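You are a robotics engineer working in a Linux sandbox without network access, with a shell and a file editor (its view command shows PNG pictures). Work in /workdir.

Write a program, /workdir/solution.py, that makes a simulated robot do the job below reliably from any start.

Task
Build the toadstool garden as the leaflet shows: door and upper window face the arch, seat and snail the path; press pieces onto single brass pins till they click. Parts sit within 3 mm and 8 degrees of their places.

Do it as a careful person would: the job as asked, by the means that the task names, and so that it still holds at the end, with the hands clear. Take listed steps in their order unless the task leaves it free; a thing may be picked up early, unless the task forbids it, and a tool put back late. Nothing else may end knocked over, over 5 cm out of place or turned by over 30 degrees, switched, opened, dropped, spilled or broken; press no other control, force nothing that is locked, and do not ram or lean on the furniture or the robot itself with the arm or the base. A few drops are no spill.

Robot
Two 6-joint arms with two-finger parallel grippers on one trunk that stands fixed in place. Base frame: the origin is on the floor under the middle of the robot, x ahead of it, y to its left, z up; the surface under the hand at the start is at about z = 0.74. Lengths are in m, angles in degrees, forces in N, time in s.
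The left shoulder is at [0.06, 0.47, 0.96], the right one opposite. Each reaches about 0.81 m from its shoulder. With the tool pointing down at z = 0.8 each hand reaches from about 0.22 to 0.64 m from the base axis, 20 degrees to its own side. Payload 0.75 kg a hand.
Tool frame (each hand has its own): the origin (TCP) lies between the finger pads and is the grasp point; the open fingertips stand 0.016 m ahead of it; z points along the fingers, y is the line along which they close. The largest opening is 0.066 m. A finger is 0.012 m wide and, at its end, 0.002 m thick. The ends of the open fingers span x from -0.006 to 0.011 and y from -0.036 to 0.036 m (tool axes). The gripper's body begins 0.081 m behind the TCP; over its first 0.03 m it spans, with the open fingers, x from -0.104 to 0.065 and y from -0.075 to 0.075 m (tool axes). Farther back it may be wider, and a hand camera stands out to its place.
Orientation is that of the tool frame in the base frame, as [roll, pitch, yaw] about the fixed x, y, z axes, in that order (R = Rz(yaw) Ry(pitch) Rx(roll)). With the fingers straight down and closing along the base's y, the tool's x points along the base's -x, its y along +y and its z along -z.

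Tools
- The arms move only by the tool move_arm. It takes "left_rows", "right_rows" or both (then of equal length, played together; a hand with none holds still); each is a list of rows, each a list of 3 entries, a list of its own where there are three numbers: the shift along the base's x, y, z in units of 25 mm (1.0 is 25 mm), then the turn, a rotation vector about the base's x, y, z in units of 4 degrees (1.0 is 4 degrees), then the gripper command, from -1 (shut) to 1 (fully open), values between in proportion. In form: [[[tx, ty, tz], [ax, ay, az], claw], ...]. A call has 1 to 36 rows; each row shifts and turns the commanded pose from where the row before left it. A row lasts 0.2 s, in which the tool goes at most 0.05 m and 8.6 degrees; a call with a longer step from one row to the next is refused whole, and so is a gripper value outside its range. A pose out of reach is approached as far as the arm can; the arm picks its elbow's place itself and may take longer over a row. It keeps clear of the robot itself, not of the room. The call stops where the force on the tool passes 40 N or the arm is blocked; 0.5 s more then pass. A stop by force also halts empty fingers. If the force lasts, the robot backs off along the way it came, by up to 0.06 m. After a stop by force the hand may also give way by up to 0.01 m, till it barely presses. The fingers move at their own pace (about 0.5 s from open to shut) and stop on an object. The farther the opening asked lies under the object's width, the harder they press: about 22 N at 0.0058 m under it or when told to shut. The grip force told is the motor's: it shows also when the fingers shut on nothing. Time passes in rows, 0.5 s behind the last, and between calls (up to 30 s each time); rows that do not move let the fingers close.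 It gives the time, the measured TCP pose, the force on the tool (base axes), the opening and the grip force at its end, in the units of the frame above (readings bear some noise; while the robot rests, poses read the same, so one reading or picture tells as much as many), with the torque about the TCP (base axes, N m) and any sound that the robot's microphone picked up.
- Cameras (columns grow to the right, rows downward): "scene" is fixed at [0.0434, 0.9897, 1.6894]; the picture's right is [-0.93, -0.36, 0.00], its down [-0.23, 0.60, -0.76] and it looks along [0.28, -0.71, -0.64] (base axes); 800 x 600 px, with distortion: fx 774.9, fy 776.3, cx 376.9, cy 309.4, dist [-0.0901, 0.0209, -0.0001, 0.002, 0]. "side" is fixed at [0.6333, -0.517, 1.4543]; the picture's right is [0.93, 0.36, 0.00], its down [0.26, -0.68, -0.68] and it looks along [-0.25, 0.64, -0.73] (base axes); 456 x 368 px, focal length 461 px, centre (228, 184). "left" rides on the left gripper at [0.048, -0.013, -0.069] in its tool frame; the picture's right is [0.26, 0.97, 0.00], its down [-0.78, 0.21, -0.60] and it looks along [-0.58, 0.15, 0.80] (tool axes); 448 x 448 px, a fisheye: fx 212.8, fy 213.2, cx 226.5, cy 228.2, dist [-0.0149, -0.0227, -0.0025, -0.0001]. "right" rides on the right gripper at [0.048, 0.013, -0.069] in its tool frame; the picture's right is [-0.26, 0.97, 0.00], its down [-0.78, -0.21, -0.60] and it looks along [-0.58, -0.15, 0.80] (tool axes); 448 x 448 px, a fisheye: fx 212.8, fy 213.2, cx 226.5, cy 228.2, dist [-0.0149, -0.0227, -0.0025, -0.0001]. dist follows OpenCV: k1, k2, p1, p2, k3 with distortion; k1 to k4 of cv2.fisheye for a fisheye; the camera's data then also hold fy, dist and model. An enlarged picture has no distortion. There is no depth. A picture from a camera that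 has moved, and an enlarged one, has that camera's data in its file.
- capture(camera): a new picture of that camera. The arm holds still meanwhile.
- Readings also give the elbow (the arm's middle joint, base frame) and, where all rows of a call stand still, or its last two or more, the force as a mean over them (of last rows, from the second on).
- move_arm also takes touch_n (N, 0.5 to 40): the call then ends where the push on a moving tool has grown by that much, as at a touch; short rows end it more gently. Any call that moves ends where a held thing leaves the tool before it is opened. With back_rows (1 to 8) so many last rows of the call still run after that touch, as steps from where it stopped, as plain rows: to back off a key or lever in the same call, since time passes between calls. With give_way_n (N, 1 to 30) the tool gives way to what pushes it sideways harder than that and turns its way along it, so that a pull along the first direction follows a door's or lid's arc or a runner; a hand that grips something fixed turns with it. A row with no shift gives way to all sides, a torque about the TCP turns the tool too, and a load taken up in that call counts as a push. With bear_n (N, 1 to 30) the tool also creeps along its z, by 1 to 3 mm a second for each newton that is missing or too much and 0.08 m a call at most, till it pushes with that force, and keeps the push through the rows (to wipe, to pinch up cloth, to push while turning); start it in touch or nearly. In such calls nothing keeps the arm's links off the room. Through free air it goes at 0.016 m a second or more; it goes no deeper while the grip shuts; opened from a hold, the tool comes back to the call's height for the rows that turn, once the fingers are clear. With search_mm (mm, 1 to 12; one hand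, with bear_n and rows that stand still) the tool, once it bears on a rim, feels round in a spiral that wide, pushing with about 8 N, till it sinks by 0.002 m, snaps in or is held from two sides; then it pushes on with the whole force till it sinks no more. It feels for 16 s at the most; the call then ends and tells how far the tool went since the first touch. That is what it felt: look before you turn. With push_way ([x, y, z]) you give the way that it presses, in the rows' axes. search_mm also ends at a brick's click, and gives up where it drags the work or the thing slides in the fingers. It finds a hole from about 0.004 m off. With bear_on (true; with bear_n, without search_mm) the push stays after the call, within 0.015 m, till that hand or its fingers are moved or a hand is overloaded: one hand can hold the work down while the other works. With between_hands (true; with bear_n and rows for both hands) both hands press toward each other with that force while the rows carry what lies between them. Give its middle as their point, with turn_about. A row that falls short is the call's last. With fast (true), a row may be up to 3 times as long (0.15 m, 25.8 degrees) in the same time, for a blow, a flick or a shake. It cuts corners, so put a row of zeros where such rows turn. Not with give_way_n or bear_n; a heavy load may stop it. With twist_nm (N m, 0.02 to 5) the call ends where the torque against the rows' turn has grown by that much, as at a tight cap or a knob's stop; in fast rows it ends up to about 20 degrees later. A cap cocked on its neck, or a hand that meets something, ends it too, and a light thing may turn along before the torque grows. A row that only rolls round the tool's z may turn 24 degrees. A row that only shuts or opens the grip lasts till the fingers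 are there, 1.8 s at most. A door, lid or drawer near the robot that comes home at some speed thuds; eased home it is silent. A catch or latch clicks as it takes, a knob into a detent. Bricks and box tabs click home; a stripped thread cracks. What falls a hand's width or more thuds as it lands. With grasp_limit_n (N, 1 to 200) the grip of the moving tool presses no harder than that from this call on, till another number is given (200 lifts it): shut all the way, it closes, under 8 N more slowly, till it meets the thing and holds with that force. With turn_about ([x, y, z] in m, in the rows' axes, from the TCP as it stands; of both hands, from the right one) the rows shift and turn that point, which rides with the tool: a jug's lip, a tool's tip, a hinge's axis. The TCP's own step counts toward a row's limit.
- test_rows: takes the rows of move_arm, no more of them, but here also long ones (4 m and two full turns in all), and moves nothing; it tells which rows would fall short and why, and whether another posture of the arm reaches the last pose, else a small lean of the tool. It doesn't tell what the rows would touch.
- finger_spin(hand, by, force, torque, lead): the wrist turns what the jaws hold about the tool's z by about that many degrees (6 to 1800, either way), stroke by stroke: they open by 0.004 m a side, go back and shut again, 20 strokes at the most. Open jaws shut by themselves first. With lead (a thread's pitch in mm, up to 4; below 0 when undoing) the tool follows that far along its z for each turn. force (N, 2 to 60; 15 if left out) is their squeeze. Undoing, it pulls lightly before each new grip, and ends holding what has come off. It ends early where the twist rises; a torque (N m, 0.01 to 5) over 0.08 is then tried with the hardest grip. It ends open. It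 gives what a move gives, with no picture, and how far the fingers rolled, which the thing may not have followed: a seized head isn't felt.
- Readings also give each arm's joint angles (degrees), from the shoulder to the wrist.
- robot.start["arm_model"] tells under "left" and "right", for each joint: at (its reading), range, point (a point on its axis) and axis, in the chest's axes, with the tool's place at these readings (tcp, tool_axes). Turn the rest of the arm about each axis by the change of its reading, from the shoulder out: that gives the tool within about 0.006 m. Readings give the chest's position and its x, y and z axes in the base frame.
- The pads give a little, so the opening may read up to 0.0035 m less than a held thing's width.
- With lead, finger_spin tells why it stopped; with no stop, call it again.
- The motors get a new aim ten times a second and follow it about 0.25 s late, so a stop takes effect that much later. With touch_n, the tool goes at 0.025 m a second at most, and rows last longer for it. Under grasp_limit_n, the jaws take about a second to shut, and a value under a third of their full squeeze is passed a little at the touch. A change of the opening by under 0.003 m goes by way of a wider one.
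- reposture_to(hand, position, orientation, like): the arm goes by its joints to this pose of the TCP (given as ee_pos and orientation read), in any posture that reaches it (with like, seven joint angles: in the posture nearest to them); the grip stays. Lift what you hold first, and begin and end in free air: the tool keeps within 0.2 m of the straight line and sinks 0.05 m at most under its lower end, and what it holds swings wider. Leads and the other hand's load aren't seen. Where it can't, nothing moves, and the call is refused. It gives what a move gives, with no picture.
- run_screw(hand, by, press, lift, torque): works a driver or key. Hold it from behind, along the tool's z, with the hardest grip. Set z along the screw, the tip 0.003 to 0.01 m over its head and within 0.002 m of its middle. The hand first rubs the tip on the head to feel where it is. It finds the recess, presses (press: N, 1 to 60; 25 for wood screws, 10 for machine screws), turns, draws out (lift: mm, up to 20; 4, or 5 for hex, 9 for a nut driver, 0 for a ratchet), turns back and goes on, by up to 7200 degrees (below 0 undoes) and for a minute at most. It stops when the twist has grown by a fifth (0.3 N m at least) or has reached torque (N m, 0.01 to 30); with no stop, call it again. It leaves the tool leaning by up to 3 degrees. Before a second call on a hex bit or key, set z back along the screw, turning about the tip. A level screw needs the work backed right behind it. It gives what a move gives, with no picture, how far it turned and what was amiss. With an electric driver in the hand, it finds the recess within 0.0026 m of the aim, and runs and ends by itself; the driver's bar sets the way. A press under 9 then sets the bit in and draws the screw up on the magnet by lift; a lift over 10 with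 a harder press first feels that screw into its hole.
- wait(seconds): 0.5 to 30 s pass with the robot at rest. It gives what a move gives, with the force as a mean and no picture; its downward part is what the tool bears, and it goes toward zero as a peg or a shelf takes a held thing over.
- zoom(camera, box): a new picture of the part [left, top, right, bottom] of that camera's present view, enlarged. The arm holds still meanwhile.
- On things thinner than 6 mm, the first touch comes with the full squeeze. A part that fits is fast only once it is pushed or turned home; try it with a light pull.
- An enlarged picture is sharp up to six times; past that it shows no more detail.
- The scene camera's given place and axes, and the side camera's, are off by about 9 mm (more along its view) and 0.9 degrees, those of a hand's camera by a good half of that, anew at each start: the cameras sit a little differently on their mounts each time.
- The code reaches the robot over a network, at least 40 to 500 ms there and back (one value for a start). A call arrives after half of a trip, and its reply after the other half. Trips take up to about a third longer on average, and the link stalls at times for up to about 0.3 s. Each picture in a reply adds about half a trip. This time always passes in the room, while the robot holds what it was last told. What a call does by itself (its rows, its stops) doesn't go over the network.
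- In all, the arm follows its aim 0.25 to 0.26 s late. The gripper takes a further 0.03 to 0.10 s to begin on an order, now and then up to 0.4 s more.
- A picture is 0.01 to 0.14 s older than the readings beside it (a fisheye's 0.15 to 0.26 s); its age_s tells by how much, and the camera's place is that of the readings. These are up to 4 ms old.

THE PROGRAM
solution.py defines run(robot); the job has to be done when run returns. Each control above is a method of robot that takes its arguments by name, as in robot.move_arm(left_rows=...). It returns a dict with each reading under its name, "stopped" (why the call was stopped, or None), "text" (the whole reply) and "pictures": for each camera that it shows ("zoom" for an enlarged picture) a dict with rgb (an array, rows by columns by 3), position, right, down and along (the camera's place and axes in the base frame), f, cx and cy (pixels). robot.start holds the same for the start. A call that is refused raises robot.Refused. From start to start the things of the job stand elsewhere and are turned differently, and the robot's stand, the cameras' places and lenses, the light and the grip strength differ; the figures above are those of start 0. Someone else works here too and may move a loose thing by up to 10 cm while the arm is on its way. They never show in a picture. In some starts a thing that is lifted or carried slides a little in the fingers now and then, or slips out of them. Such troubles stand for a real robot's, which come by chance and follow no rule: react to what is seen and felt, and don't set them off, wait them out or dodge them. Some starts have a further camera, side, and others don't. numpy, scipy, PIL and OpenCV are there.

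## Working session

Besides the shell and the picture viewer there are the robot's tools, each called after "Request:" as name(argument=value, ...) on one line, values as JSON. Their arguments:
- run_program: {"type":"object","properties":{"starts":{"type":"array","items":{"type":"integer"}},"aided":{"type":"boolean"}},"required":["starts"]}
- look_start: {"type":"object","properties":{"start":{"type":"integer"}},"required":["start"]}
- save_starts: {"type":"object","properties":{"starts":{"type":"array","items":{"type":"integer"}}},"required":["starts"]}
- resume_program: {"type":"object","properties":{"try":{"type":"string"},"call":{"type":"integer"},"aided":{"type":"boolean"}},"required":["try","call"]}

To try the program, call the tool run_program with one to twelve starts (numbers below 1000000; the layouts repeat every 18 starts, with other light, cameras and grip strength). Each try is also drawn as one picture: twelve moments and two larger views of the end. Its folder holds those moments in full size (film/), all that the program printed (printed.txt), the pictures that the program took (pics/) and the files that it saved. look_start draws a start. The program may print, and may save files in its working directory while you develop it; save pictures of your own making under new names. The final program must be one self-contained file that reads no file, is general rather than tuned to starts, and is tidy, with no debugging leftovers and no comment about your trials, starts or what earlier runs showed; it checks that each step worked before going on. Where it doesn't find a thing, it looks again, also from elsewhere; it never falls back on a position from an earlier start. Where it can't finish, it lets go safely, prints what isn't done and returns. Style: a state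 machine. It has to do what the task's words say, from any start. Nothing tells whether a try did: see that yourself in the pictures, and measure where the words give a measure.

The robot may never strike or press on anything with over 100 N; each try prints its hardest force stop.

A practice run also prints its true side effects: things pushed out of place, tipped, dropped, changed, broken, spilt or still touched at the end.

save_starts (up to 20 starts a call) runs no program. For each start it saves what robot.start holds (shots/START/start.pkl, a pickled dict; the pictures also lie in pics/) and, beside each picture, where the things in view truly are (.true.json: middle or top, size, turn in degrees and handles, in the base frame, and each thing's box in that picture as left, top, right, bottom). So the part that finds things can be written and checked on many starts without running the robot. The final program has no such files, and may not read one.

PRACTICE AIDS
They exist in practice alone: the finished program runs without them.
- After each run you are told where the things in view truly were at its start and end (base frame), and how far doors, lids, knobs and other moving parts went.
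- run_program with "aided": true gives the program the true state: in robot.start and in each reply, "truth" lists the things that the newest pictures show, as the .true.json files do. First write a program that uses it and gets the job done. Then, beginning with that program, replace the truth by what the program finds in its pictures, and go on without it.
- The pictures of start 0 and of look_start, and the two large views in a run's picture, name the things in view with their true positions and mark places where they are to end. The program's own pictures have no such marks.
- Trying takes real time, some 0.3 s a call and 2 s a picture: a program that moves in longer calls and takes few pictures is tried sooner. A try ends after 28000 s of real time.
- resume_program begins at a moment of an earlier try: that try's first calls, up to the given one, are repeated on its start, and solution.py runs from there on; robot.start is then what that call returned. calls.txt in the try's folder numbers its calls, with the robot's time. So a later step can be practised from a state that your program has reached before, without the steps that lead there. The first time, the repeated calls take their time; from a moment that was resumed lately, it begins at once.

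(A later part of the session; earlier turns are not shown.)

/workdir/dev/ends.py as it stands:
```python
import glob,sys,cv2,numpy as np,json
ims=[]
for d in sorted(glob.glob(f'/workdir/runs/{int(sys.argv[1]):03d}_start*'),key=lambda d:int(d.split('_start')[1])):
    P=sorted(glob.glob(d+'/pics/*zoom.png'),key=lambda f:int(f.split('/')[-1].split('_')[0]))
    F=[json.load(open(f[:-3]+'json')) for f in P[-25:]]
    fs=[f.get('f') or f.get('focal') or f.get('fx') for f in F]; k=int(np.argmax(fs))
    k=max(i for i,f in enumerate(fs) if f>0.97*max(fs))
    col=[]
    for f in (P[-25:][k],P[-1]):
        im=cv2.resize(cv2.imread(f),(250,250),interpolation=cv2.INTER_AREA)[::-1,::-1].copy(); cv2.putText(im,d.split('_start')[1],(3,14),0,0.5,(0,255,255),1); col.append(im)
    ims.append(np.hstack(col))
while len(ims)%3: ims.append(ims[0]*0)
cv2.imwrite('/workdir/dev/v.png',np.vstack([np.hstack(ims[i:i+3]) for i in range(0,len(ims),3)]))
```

View /workdir/dev/v.png

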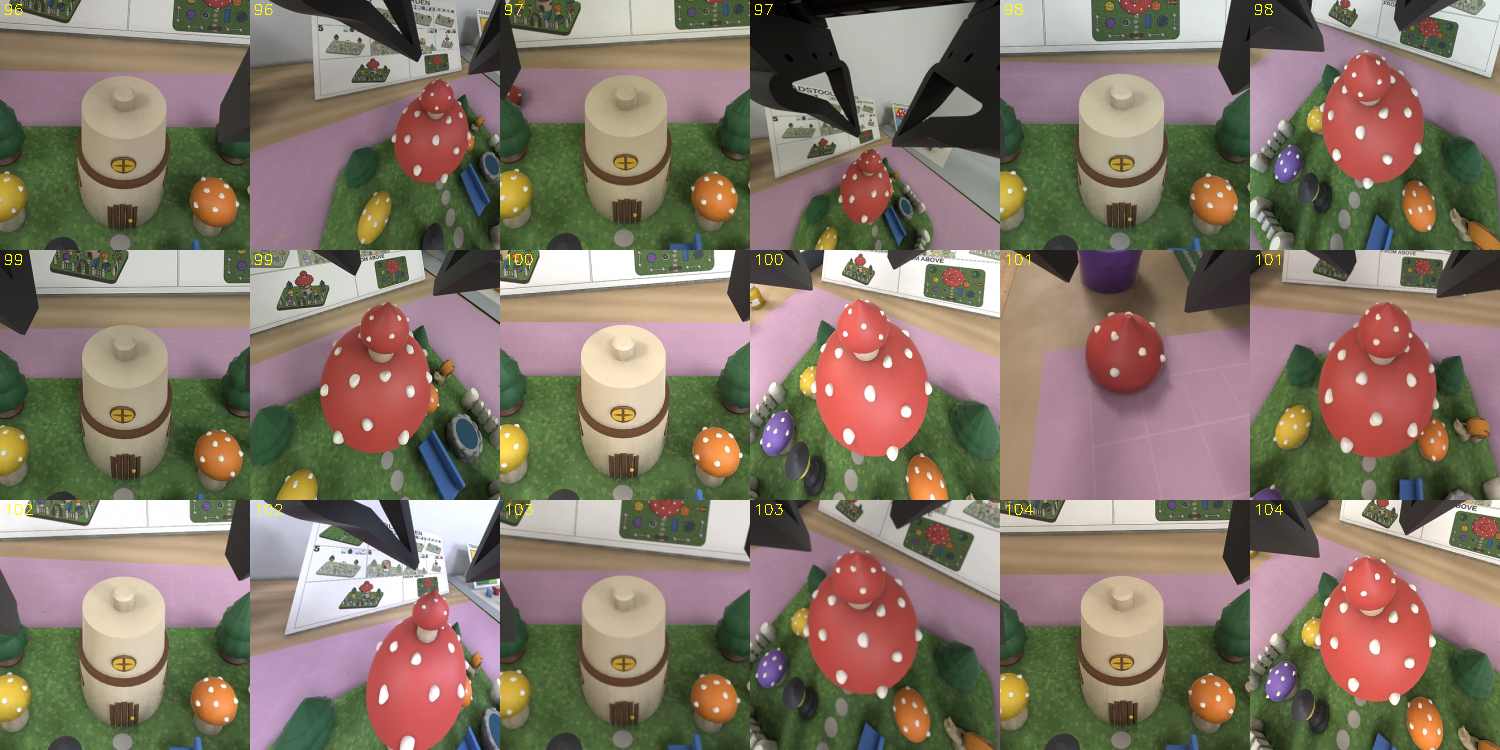

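Request:
run_program(starts=[105,106,107,108,109,110,111,112,113])

```text
start 105: the program ran to its end; ended at 949 s after 771 calls; force stops 0; side effects: none; picture: runs/028_start105/film.png
truly, at the start (base frame, m): garden base middle [0.479, 0.022, 0.753], turned -91.0 degrees; picket fence middle [0.575, -0.24, 0.755], turned 113.0 degrees; picket fence middle [0.62, -0.138, 0.755], turned -90.0 degrees; picket fence middle [0.341, 0.011, 0.755], turned 44.0 degrees; picket fence middle [0.295, -0.126, 0.755], turned 90.0 degrees; rose arch middle [0.513, -0.151, 0.768], turned -78.0 degrees; blue garden seat middle [0.334, -0.151, 0.755], turned -69.0 degrees; orange snail middle [0.433, -0.138, 0.756], turned -174.0 degrees; battery tea light middle [0.322, 0.169, 0.757], turned -87.0 degrees; lower cottage storey middle [0.407, 0.197, 0.763], turned -75.0 degrees; upper cottage storey middle [0.474, 0.274, 0.767], turned -101.0 degrees; red cottage roof middle [0.626, 0.228, 0.771], turned -87.0 degrees; stone well middle [0.525, -0.228, 0.75], turned 145.0 degrees; tiny yellow toadstool middle [0.646, -0.199, 0.758], turned 83.0 degrees; tiny purple toadstool middle [0.578, -0.156, 0.758], turned -84.0 degrees; tiny orange toadstool middle [0.424, -0.193, 0.758], turned 169.0 degrees
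truly, at the end (base frame, m): garden base middle [0.478, 0.022, 0.753], turned -90.0 degrees; picket fence middle [0.441, -0.084, 0.773], turned 179.0 degrees; picket fence middle [0.443, 0.128, 0.773], turned -1.0 degrees; picket fence middle [0.408, 0.078, 0.773], turned 89.0 degrees; picket fence middle [0.407, -0.032, 0.773], turned -91.0 degrees; rose arch middle [0.407, 0.023, 0.786], turned -91.0 degrees; blue garden seat middle [0.444, -0.011, 0.773], turned 179.0 degrees; orange snail middle [0.494, -0.074, 0.774], turned -90.0 degrees; battery tea light middle [0.51, 0.021, 0.775], turned -41.0 degrees; lower cottage storey middle [0.509, 0.022, 0.781], turned -90.0 degrees; upper cottage storey middle [0.509, 0.022, 0.824], turned -91.0 degrees; red cottage roof middle [0.509, 0.022, 0.872], turned -102.0 degrees; stone well middle [0.443, -0.051, 0.768], turned -156.0 degrees; tiny yellow toadstool middle [0.489, 0.094, 0.776], turned -175.0 degrees; tiny purple toadstool middle [0.443, 0.092, 0.776], turned 10.0 degrees; tiny orange toadstool middle [0.486, -0.033, 0.776], turned -164.0 degrees
the garden is built

start 106: the program ran to its end; ended at 1058 s after 826 calls; force stops 0; side effects: none; picture: runs/028_start106/film.png
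truly, at the start (base frame, m): garden base middle [0.491, 0.017, 0.753], turned -90.0 degrees; picket fence middle [0.332, -0.107, 0.755], turned 147.0 degrees; picket fence middle [0.344, -0.178, 0.755], turned 60.0 degrees; picket fence middle [0.266, -0.149, 0.755], turned 102.0 degrees; picket fence middle [0.692, -0.232, 0.755], turned 81.0 degrees; rose arch middle [0.54, -0.154, 0.768], turned -57.0 degrees; blue garden seat middle [0.626, 0.117, 0.755], turned -66.0 degrees; orange snail middle [0.439, -0.217, 0.756], turned 93.0 degrees; battery tea light middle [0.356, 0.109, 0.757], turned 70.0 degrees; lower cottage storey middle [0.405, 0.212, 0.763], turned -77.0 degrees; upper cottage storey middle [0.485, 0.242, 0.767], turned -110.0 degrees; red cottage roof middle [0.589, 0.236, 0.771], turned -88.0 degrees; stone well middle [0.642, -0.101, 0.75], turned 138.0 degrees; tiny yellow toadstool middle [0.412, -0.15, 0.758], turned -176.0 degrees; tiny purple toadstool middle [0.372, -0.252, 0.758], turned 11.0 degrees; tiny orange toadstool middle [0.591, -0.183, 0.758], turned 101.0 degrees
truly, at the end (base frame, m): garden base middle [0.488, 0.015, 0.753], turned -88.0 degrees; picket fence middle [0.419, -0.042, 0.773], turned -88.0 degrees; picket fence middle [0.455, -0.093, 0.773], turned 2.0 degrees; picket fence middle [0.415, 0.068, 0.773], turned 92.0 degrees; picket fence middle [0.449, 0.12, 0.773], turned -178.0 degrees; rose arch middle [0.417, 0.012, 0.786], turned -89.0 degrees; blue garden seat middle [0.456, -0.02, 0.773], turned -177.0 degrees; orange snail middle [0.508, -0.081, 0.774], turned -88.0 degrees; battery tea light middle [0.52, 0.015, 0.775], turned 122.0 degrees; lower cottage storey middle [0.52, 0.017, 0.781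], turned -89.0 degrees; upper cottage storey middle [0.519, 0.017, 0.824], turned -87.0 degrees; red cottage roof middle [0.52, 0.017, 0.872], turned -131.0 degrees; stone well middle [0.456, -0.059, 0.768], turned -104.0 degrees; tiny yellow toadstool middle [0.496, 0.087, 0.776], turned 101.0 degrees; tiny purple toadstool middle [0.45, 0.083, 0.776], turned 136.0 degrees; tiny orange toadstool middle [0.498, -0.04, 0.776], turned 128.0 degrees
trouble: the small cap is not where it was
the garden is built

start 107: the program ran to its end; ended at 970 s after 733 calls; force stops 0; side effects: none; picture: runs/028_start107/film.png
truly, at the start (base frame, m): garden base middle [0.482, 0.112, 0.753], turned -90.0 degrees; picket fence middle [0.391, -0.103, 0.755], turned -113.0 degrees; picket fence middle [0.616, -0.095, 0.755], turned -97.0 degrees; picket fence middle [0.626, 0.116, 0.755], turned -68.0 degrees; picket fence middle [0.562, -0.123, 0.755], turned 97.0 degrees; rose arch middle [0.506, -0.078, 0.768], turned -65.0 degrees; blue garden seat middle [0.348, 0.0, 0.755], turned -141.0 degrees; orange snail middle [0.671, -0.144, 0.756], turned -138.0 degrees; battery tea light middle [0.331, 0.066, 0.757], turned -99.0 degrees; lower cottage storey middle [0.43, 0.329, 0.763], turned -69.0 degrees; upper cottage storey middle [0.319, 0.264, 0.767], turned 168.0 degrees; red cottage roof middle [0.59, 0.333, 0.771], turned -90.0 degrees; stone well middle [0.455, -0.063, 0.75], turned 134.0 degrees; tiny yellow toadstool middle [0.309, -0.06, 0.758], turned -6.0 degrees; tiny purple toadstool middle [0.344, 0.13, 0.758], turned -17.0 degrees; tiny orange toadstool middle [0.274, 0.11, 0.758], turned 15.0 degrees
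truly, at the end (base frame, m): garden base middle [0.481, 0.112, 0.753], turned -90.0 degrees; picket fence middle [0.445, 0.006, 0.773], turned -179.0 degrees; picket fence middle [0.411, 0.167, 0.773], turned -90.0 degrees; picket fence middle [0.446, 0.218, 0.773], turned 0.0 degrees; picket fence middle [0.41, 0.057, 0.773], turned 89.0 degrees; rose arch middle [0.41, 0.112, 0.786], turned -90.0 degrees; blue garden seat middle [0.449, 0.079, 0.773], turned 180.0 degrees; orange snail middle [0.498, 0.015, 0.774], turned -90.0 degrees; battery tea light middle [0.514, 0.112, 0.775], turned -89.0 degrees; lower cottage storey middle [0.513, 0.113, 0.781], turned -90.0 degrees; upper cottage storey middle [0.512, 0.113, 0.824], turned -90.0 degrees; red cottage roof middle [0.513, 0.113, 0.872], turned -119.0 degrees; stone well middle [0.447, 0.039, 0.768], turned 163.0 degrees; tiny yellow toadstool middle [0.491, 0.184, 0.776], turned 25.0 degrees; tiny purple toadstool middle [0.445, 0.182, 0.776], turned -44.0 degrees; tiny orange toadstool middle [0.489, 0.057, 0.776], turned 135.0 degrees
the garden is built

start 108: the program ran to its end; ended at 1445 s after 1070 calls; force stops 0; side effects: none; picture: runs/028_start108/film.png
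truly, at the start (base frame, m): garden base middle [0.483, 0.11, 0.753], turned -89.0 degrees; picket fence middle [0.615, 0.215, 0.755], turned -56.0 degrees; picket fence middle [0.584, -0.132, 0.755], turned 158.0 degrees; picket fence middle [0.453, -0.077, 0.755], turned 178.0 degrees; picket fence middle [0.448, -0.121, 0.755], turned -8.0 degrees; rose arch middle [0.514, -0.063, 0.768], turned -60.0 degrees; blue garden seat middle [0.572, -0.052, 0.755], turned 84.0 degrees; orange snail middle [0.338, 0.153, 0.756], turned 91.0 degrees; battery tea light middle [0.309, 0.095, 0.757], turned -41.0 degrees; lower cottage storey middle [0.397, 0.291, 0.763], turned 96.0 degrees; upper cottage storey middle [0.486, 0.342, 0.767], turned -116.0 degrees; red cottage roof middle [0.608, 0.333, 0.771], turned 93.0 degrees; stone well middle [0.646, -0.138, 0.75], turned -21.0 degrees; tiny yellow toadstool middle [0.359, 0.001, 0.758], turned -83.0 degrees; tiny purple toadstool middle [0.3, -0.093, 0.758], turned -153.0 degrees; tiny orange toadstool middle [0.309, 0.033, 0.758], turned 163.0 degrees
truly, at the end (base frame, m): garden base middle [0.483, 0.11, 0.753], turned -89.0 degrees; picket fence middle [0.411, 0.165, 0.773], turned -90.0 degrees; picket fence middle [0.446, 0.216, 0.773], turned 0.0 degrees; picket fence middle [0.412, 0.054, 0.773], turned -89.0 degrees; picket fence middle [0.449, 0.004, 0.773], turned 1.0 degrees; rose arch middle [0.412, 0.11, 0.786], turned -90.0 degrees; blue garden seat middle [0.45, 0.077, 0.773], turned -179.0 degrees; orange snail middle [0.501, 0.015, 0.774], turned -90.0 degrees; battery tea light middle [0.515, 0.11, 0.775], turned -29.0 degrees; lower cottage storey middle [0.514, 0.112, 0.781], turned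 -89.0 degrees; upper cottage storey middle [0.514, 0.112, 0.824], turned -88.0 degrees; red cottage roof middle [0.514, 0.111, 0.872], turned 65.0 degrees; stone well middle [0.45, 0.037, 0.768], turned 45.0 degrees; tiny yellow toadstool middle [0.492, 0.182, 0.776], turned -63.0 degrees; tiny purple toadstool middle [0.446, 0.18, 0.776], turned -174.0 degrees; tiny orange toadstool middle [0.492, 0.055, 0.776], turned 113.0 degrees
trouble: the orange toadstool does not go into its place
trouble: the orange toadstool is not where it was
the garden is built

start 109: the program ran to its end; ended at 1258 s after 777 calls; force stops 0; side effects: none; picture: runs/028_start109/film.png
truly, at the start (base frame, m): garden base middle [0.482, 0.062, 0.753], turned -90.0 degrees; picket fence middle [0.612, -0.186, 0.755], turned 32.0 degrees; picket fence middle [0.368, -0.159, 0.755], turned 65.0 degrees; picket fence middle [0.321, 0.099, 0.755], turned 147.0 degrees; picket fence middle [0.491, -0.184, 0.755], turned -113.0 degrees; rose arch middle [0.522, -0.113, 0.768], turned -78.0 degrees; blue garden seat middle [0.636, -0.059, 0.755], turned 136.0 degrees; orange snail middle [0.626, -0.006, 0.756], turned 87.0 degrees; battery tea light middle [0.282, 0.33, 0.757], turned 86.0 degrees; lower cottage storey middle [0.351, 0.264, 0.763], turned 9.0 degrees; upper cottage storey middle [0.468, 0.259, 0.767], turned -89.0 degrees; red cottage roof middle [0.595, 0.271, 0.771], turned -101.0 degrees; stone well middle [0.294, -0.187, 0.75], turned 145.0 degrees; tiny yellow toadstool middle [0.423, -0.139, 0.758], turned -74.0 degrees; tiny purple toadstool middle [0.337, -0.013, 0.758], turned 152.0 degrees; tiny orange toadstool middle [0.36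, -0.084, 0.758], turned -124.0 degrees
truly, at the end (base frame, m): garden base middle [0.482, 0.062, 0.753], turned -90.0 degrees; picket fence middle [0.41, 0.117, 0.773], turned 90.0 degrees; picket fence middle [0.411, 0.007, 0.773], turned 90.0 degrees; picket fence middle [0.446, 0.168, 0.773], turned 180.0 degrees; picket fence middle [0.445, -0.044, 0.773], turned 0.0 degrees; rose arch middle [0.411, 0.062, 0.786], turned -90.0 degrees; blue garden seat middle [0.449, 0.029, 0.773], turned 179.0 degrees; orange snail middle [0.499, -0.034, 0.774], turned -90.0 degrees; battery tea light middle [0.514, 0.062, 0.775], turned -22.0 degrees; lower cottage storey middle [0.513, 0.062, 0.781], turned -89.0 degrees; upper cottage storey middle [0.512, 0.061, 0.824], turned -90.0 degrees; red cottage roof middle [0.513, 0.061, 0.872], turned -101.0 degrees; stone well middle [0.448, -0.011, 0.768], turned 138.0 degrees; tiny yellow toadstool middle [0.491, 0.134, 0.776], turned -139.0 degrees; tiny purple toadstool middle [0.445, 0.132, 0.776], turned 104.0 degrees; tiny orange toadstool middle [0.49, 0.007, 0.776], turned -110.0 degrees
the garden is built

start 110: the program ran to its end; ended at 1067 s after 837 calls; force stops 0; side effects: none; picture: runs/028_start110/film.png
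truly, at the start (base frame, m): garden base middle [0.487, 0.069, 0.753], turned -87.0 degrees; picket fence middle [0.611, -0.115, 0.755], turned 32.0 degrees; picket fence middle [0.692, -0.187, 0.755], turned -119.0 degrees; picket fence middle [0.418, -0.118, 0.755], turned 102.0 degrees; picket fence middle [0.509, -0.144, 0.755], turned 151.0 degrees; rose arch middle [0.62, -0.004, 0.768], turned -72.0 degrees; blue garden seat middle [0.602, -0.175, 0.755], turned -98.0 degrees; orange snail middle [0.27, 0.028, 0.756], turned -107.0 degrees; battery tea light middle [0.321, -0.079, 0.757], turned 168.0 degrees; lower cottage storey middle [0.404, 0.257, 0.763], turned -78.0 degrees; upper cottage storey middle [0.485, 0.292, 0.767], turned -110.0 degrees; red cottage roof middle [0.582, 0.262, 0.771], turned -90.0 degrees; stone well middle [0.429, -0.211, 0.75], turned -57.0 degrees; tiny yellow toadstool middle [0.344, 0.134, 0.758], turned 47.0 degrees; tiny purple toadstool middle [0.494, -0.196, 0.758], turned -137.0 degrees; tiny orange toadstool middle [0.347, -0.004, 0.758], turned 41.0 degrees
truly, at the end (base frame, m): garden base middle [0.486, 0.07, 0.753], turned -87.0 degrees; picket fence middle [0.413, 0.121, 0.773], turned 93.0 degrees; picket fence middle [0.445, 0.174, 0.773], turned 2.0 degrees; picket fence middle [0.418, 0.011, 0.773], turned 92.0 degrees; picket fence middle [0.455, -0.038, 0.773], turned -177.0 degrees; rose arch middle [0.415, 0.066, 0.786], turned 93.0 degrees; blue garden seat middle [0.454, 0.035, 0.773], turned -177.0 degrees; orange snail middle [0.507, -0.026, 0.774], turned -89.0 degrees; battery tea light middle [0.518, 0.071, 0.775], turned -176.0 degrees; lower cottage storey middle [0.519, 0.07, 0.781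], turned -87.0 degrees; upper cottage storey middle [0.518, 0.069, 0.824], turned -87.0 degrees; red cottage roof middle [0.519, 0.069, 0.872], turned -105.0 degrees; stone well middle [0.455, -0.005, 0.768], turned 30.0 degrees; tiny yellow toadstool middle [0.493, 0.142, 0.776], turned 72.0 degrees; tiny purple toadstool middle [0.447, 0.138, 0.776], turned -109.0 degrees; tiny orange toadstool middle [0.496, 0.015, 0.776], turned 45.0 degrees
the garden is built

start 111: the program ran to its end; ended at 1340 s after 814 calls; force stops 1, the hardest at 45 N; side effects: garden fir on the floor; picture: runs/028_start111/film.png
truly, at the start (base frame, m): garden base middle [0.458, 0.012, 0.753], turned -86.0 degrees; picket fence middle [0.587, -0.269, 0.755], turned 100.0 degrees; picket fence middle [0.602, 0.121, 0.755], turned 141.0 degrees; picket fence middle [0.313, -0.248, 0.755], turned -156.0 degrees; picket fence middle [0.318, -0.087, 0.755], turned -3.0 degrees; rose arch middle [0.601, -0.041, 0.768], turned -72.0 degrees; blue garden seat middle [0.331, -0.145, 0.755], turned 89.0 degrees; orange snail middle [0.629, -0.127, 0.756], turned -64.0 degrees; battery tea light middle [0.326, 0.19, 0.757], turned -97.0 degrees; lower cottage storey middle [0.402, 0.21, 0.763], turned -63.0 degrees; upper cottage storey middle [0.487, 0.228, 0.767], turned -114.0 degrees; red cottage roof middle [0.593, 0.248, 0.771], turned -87.0 degrees; stone well middle [0.624, -0.188, 0.75], turned -104.0 degrees; tiny yellow toadstool middle [0.388, -0.204, 0.758], turned 133.0 degrees; tiny purple toadstool middle [0.315, -0.199, 0.758], turned 122.0 degrees; tiny orange toadstool middle [0.458, -0.198, 0.758], turned -121.0 degrees
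truly, at the end (base frame, m): garden base middle [0.388, -0.074, 0.753], turned -54.0 degrees; picket fence middle [0.296, -0.009, 0.773], turned -144.0 degrees; picket fence middle [0.298, -0.071, 0.773], turned 126.0 degrees; picket fence middle [0.421, -0.181, 0.773], turned -144.0 degrees; picket fence middle [0.363, -0.16, 0.773], turned 126.0 degrees; rose arch middle [0.302, -0.128, 0.755], turned -55.0 degrees; blue garden seat middle [0.381, -0.12, 0.773], turned -144.0 degrees; orange snail middle [0.458, -0.142, 0.774], turned -54.0 degrees; battery tea light middle [0.326, 0.19, 0.757], turned -97.0 degrees; lower cottage storey middle [0.402, 0.21, 0.763], turned -63.0 degrees; upper cottage storey middle [0.487, 0.228, 0.767], turned -114.0 degrees; red cottage roof middle [0.593, 0.248, 0.771], turned -87.0 degrees; stone well middle [0.404, -0.153, 0.768], turned 1.0 degrees; tiny yellow toadstool middle [0.543, -0.239, 0.758], turned 92.0 degrees; tiny purple toadstool middle [0.318, -0.038, 0.776], turned 140.0 degrees; tiny orange toadstool middle [0.427, -0.113, 0.776], turned -14.0 degrees
trouble: the arm was stopped: stopped in row 25 (right hand): the force on the tool passed its limit at 45 N (the readings are from after the stop); the commanded pose is now the measured one
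trouble: no way was found to fetch the yellow toadstool
trouble: the yellow toadstool is not where it was
trouble: the yellow toadstool is not where it was
not in place: yellow toadstool, tea light, tree, tree, lower storey, upper storey, roof, small cap

start 112: the program ran to its end; ended at 1079 s after 848 calls; force stops 0; side effects: none; picture: runs/028_start112/film.png
truly, at the start (base frame, m): garden base middle [0.476, 0.07, 0.753], turned 89.0 degrees; picket fence middle [0.632, -0.169, 0.755], turned 120.0 degrees; picket fence middle [0.547, -0.189, 0.755], turned -136.0 degrees; picket fence middle [0.631, 0.144, 0.755], turned 12.0 degrees; picket fence middle [0.371, -0.105, 0.755], turned -93.0 degrees; rose arch middle [0.503, -0.121, 0.768], turned -113.0 degrees; blue garden seat middle [0.405, -0.182, 0.755], turned 36.0 degrees; orange snail middle [0.657, -0.077, 0.756], turned 75.0 degrees; battery tea light middle [0.272, 0.097, 0.757], turned -102.0 degrees; lower cottage storey middle [0.406, 0.245, 0.763], turned -80.0 degrees; upper cottage storey middle [0.498, 0.301, 0.767], turned -131.0 degrees; red cottage roof middle [0.618, 0.28, 0.771], turned -73.0 degrees; stone well middle [0.434, -0.133, 0.75], turned -102.0 degrees; tiny yellow toadstool middle [0.352, 0.058, 0.758], turned -104.0 degrees; tiny purple toadstool middle [0.297, -0.146, 0.758], turned -131.0 degrees; tiny orange toadstool middle [0.3, 0.191, 0.758], turned -56.0 degrees
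truly, at the end (base frame, m): garden base middle [0.476, 0.07, 0.753], turned 89.0 degrees; picket fence middle [0.547, 0.124, 0.773], turned 89.0 degrees; picket fence middle [0.511, -0.037, 0.773], turned 179.0 degrees; picket fence middle [0.547, 0.014, 0.773], turned -91.0 degrees; picket fence middle [0.513, 0.176, 0.773], turned -1.0 degrees; rose arch middle [0.547, 0.069, 0.786], turned -91.0 degrees; blue garden seat middle [0.509, 0.102, 0.773], turned -1.0 degrees; orange snail middle [0.46, 0.166, 0.774], turned 89.0 degrees; battery tea light middle [0.444, 0.07, 0.775], turned 53.0 degrees; lower cottage storey middle [0.443, 0.07, 0.781], turned 90.0 degrees; upper cottage storey middle [0.443, 0.07, 0.824], turned 90.0 degrees; red cottage roof middle [0.443, 0.07, 0.872], turned -104.0 degrees; stone well middle [0.511, 0.142, 0.768], turned -94.0 degrees; tiny yellow toadstool middle [0.465, -0.002, 0.776], turned -119.0 degrees; tiny purple toadstool middle [0.511, -0.001, 0.776], turned 140.0 degrees; tiny orange toadstool middle [0.469, 0.125, 0.776], turned -50.0 degrees
the garden is built

start 113: the program ran to its end; ended at 1116 s after 734 calls; force stops 0; side effects: none; picture: runs/028_start113/film.png
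truly, at the start (base frame, m): garden base middle [0.487, -0.077, 0.753], turned -178.0 degrees; picket fence middle [0.709, -0.314, 0.755], turned -129.0 degrees; picket fence middle [0.656, -0.23, 0.755], turned 94.0 degrees; picket fence middle [0.426, -0.268, 0.755], turned 76.0 degrees; picket fence middle [0.479, -0.243, 0.755], turned -115.0 degrees; rose arch middle [0.597, -0.28, 0.768], turned -84.0 degrees; blue garden seat middle [0.49, -0.341, 0.755], turned -51.0 degrees; orange snail middle [0.574, -0.218, 0.756], turned -92.0 degrees; battery tea light middle [0.318, 0.142, 0.757], turned -91.0 degrees; lower cottage storey middle [0.394, 0.066, 0.763], turned -76.0 degrees; upper cottage storey middle [0.425, 0.158, 0.767], turned -101.0 degrees; red cottage roof middle [0.618, 0.077, 0.771], turned -92.0 degrees; stone well middle [0.283, -0.262, 0.75], turned -46.0 degrees; tiny yellow toadstool middle [0.288, -0.315, 0.758], turned 20.0 degrees; tiny purple toadstool middle [0.337, -0.356, 0.758], turned -176.0 degrees; tiny orange toadstool middle [0.574, -0.338, 0.758], turned 130.0 degrees
truly, at the end (base frame, m): garden base middle [0.486, -0.078, 0.753], turned -178.0 degrees; picket fence middle [0.539, -0.005, 0.773], turned -178.0 degrees; picket fence middle [0.591, -0.038, 0.773], turned 92.0 degrees; picket fence middle [0.429, -0.009, 0.773], turned 2.0 degrees; picket fence middle [0.379, -0.046, 0.773], turned -88.0 degrees; rose arch middle [0.484, -0.007, 0.786], turned -178.0 degrees; blue garden seat middle [0.452, -0.046, 0.773], turned 92.0 degrees; orange snail middle [0.39, -0.098, 0.774], turned -178.0 degrees; battery tea light middle [0.488, -0.11, 0.775], turned -92.0 degrees; lower cottage storey middle [0.486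, -0.109, 0.781], turned -178.0 degrees; upper cottage storey middle [0.486, -0.11, 0.824], turned -179.0 degrees; red cottage roof middle [0.486, -0.11, 0.872], turned -89.0 degrees; stone well middle [0.412, -0.046, 0.768], turned 0.0 degrees; tiny yellow toadstool middle [0.559, -0.085, 0.776], turned -43.0 degrees; tiny purple toadstool middle [0.555, -0.039, 0.776], turned -130.0 degrees; tiny orange toadstool middle [0.432, -0.087, 0.776], turned 167.0 degrees
the garden is built
```

```bash
cd /workdir && md5sum solution.py backup/final_a.py && ls runs | tail -30 && ls runs/028_start111 runs/028_start111/film && cat runs/028_start111/printed.txt && tail -40 runs/028_start111/calls.txt
```

```text
a29c3f9d5e999bf09603d013253493f7  solution.py
a29c3f9d5e999bf09603d013253493f7  backup/final_a.py
025_start83
025_start84
025_start85
026_start86
026_start87
026_start88
026_start89
026_start90
026_start91
026_start92
026_start94
026_start95
027_start100
027_start101
027_start102
027_start103
027_start104
027_start96
027_start97
027_start98
027_start99
028_start105
028_start106
028_start107
028_start108
028_start109
028_start110
028_start111
028_start112
028_start113
runs/028_start111:
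calls.txt
film
film.png
pics
printed.txt
solution.py

runs/028_start111/film:
00_0s.png
01_46s.png
02_93s.png
03_159s.png
04_228s.png
05_316s.png
06_436s.png
07_600s.png
08_780s.png
09_980s.png
10_1150s.png
11_1340s.png
trouble: the arm was stopped: stopped in row 25 (right hand): the force on the tool passed its limit at 45 N (the readings are from after the stop); the commanded pose is now the measured one
trouble: no way was found to fetch the yellow toadstool
trouble: the yellow toadstool is not where it was
trouble: the yellow toadstool is not where it was
not in place: yellow toadstool, tea light, tree, tree, lower storey, upper storey, roof, small cap
775 1252.0 s move_arm
776 1252.2 s zoom
777 1256.1 s move_arm
778 1256.3 s zoom
779 1259.0 s move_arm
780 1259.2 s zoom
781 1262.7 s move_arm
782 1262.9 s zoom
783 1266.1 s move_arm
784 1266.3 s zoom
785 1268.8 s move_arm
786 1269.0 s zoom
787 1271.9 s move_arm
788 1272.1 s zoom
789 1274.5 s move_arm
790 1274.7 s zoom
791 1278.2 s move_arm
792 1278.5 s zoom
793 1281.5 s move_arm
794 1286.9 s move_arm
795 1287.1 s zoom
796 1290.3 s move_arm
797 1290.5 s zoom
798 1294.2 s move_arm
799 1294.4 s zoom
800 1297.2 s move_arm
801 1297.5 s zoom
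802 1300.9 s move_arm
803 1301.1 s zoom
804 1304.8 s move_arm
805 1305.0 s zoom
806 1307.7 s move_arm
807 1307.9 s zoom
808 1310.7 s move_arm
809 1310.9 s zoom
810 1313.6 s move_arm
811 1313.8 s zoom
812 1317.2 s move_arm
813 1317.4 s zoom
814 1339.5 s move_arm
```

```bash
cd /workdir && python dev/ends.py 28 && wc -l src/*.py
```

```text
    30 src/a_head.py
    63 src/b_geometry.py
    61 src/c_shapes.py
   208 src/d_kit.py
   209 src/e_vision.py
   114 src/f_lawn.py
   343 src/g_arm.py
   197 src/h_find.py
   301 src/i_room.py
   569 src/k_job.py
  2095 total
```

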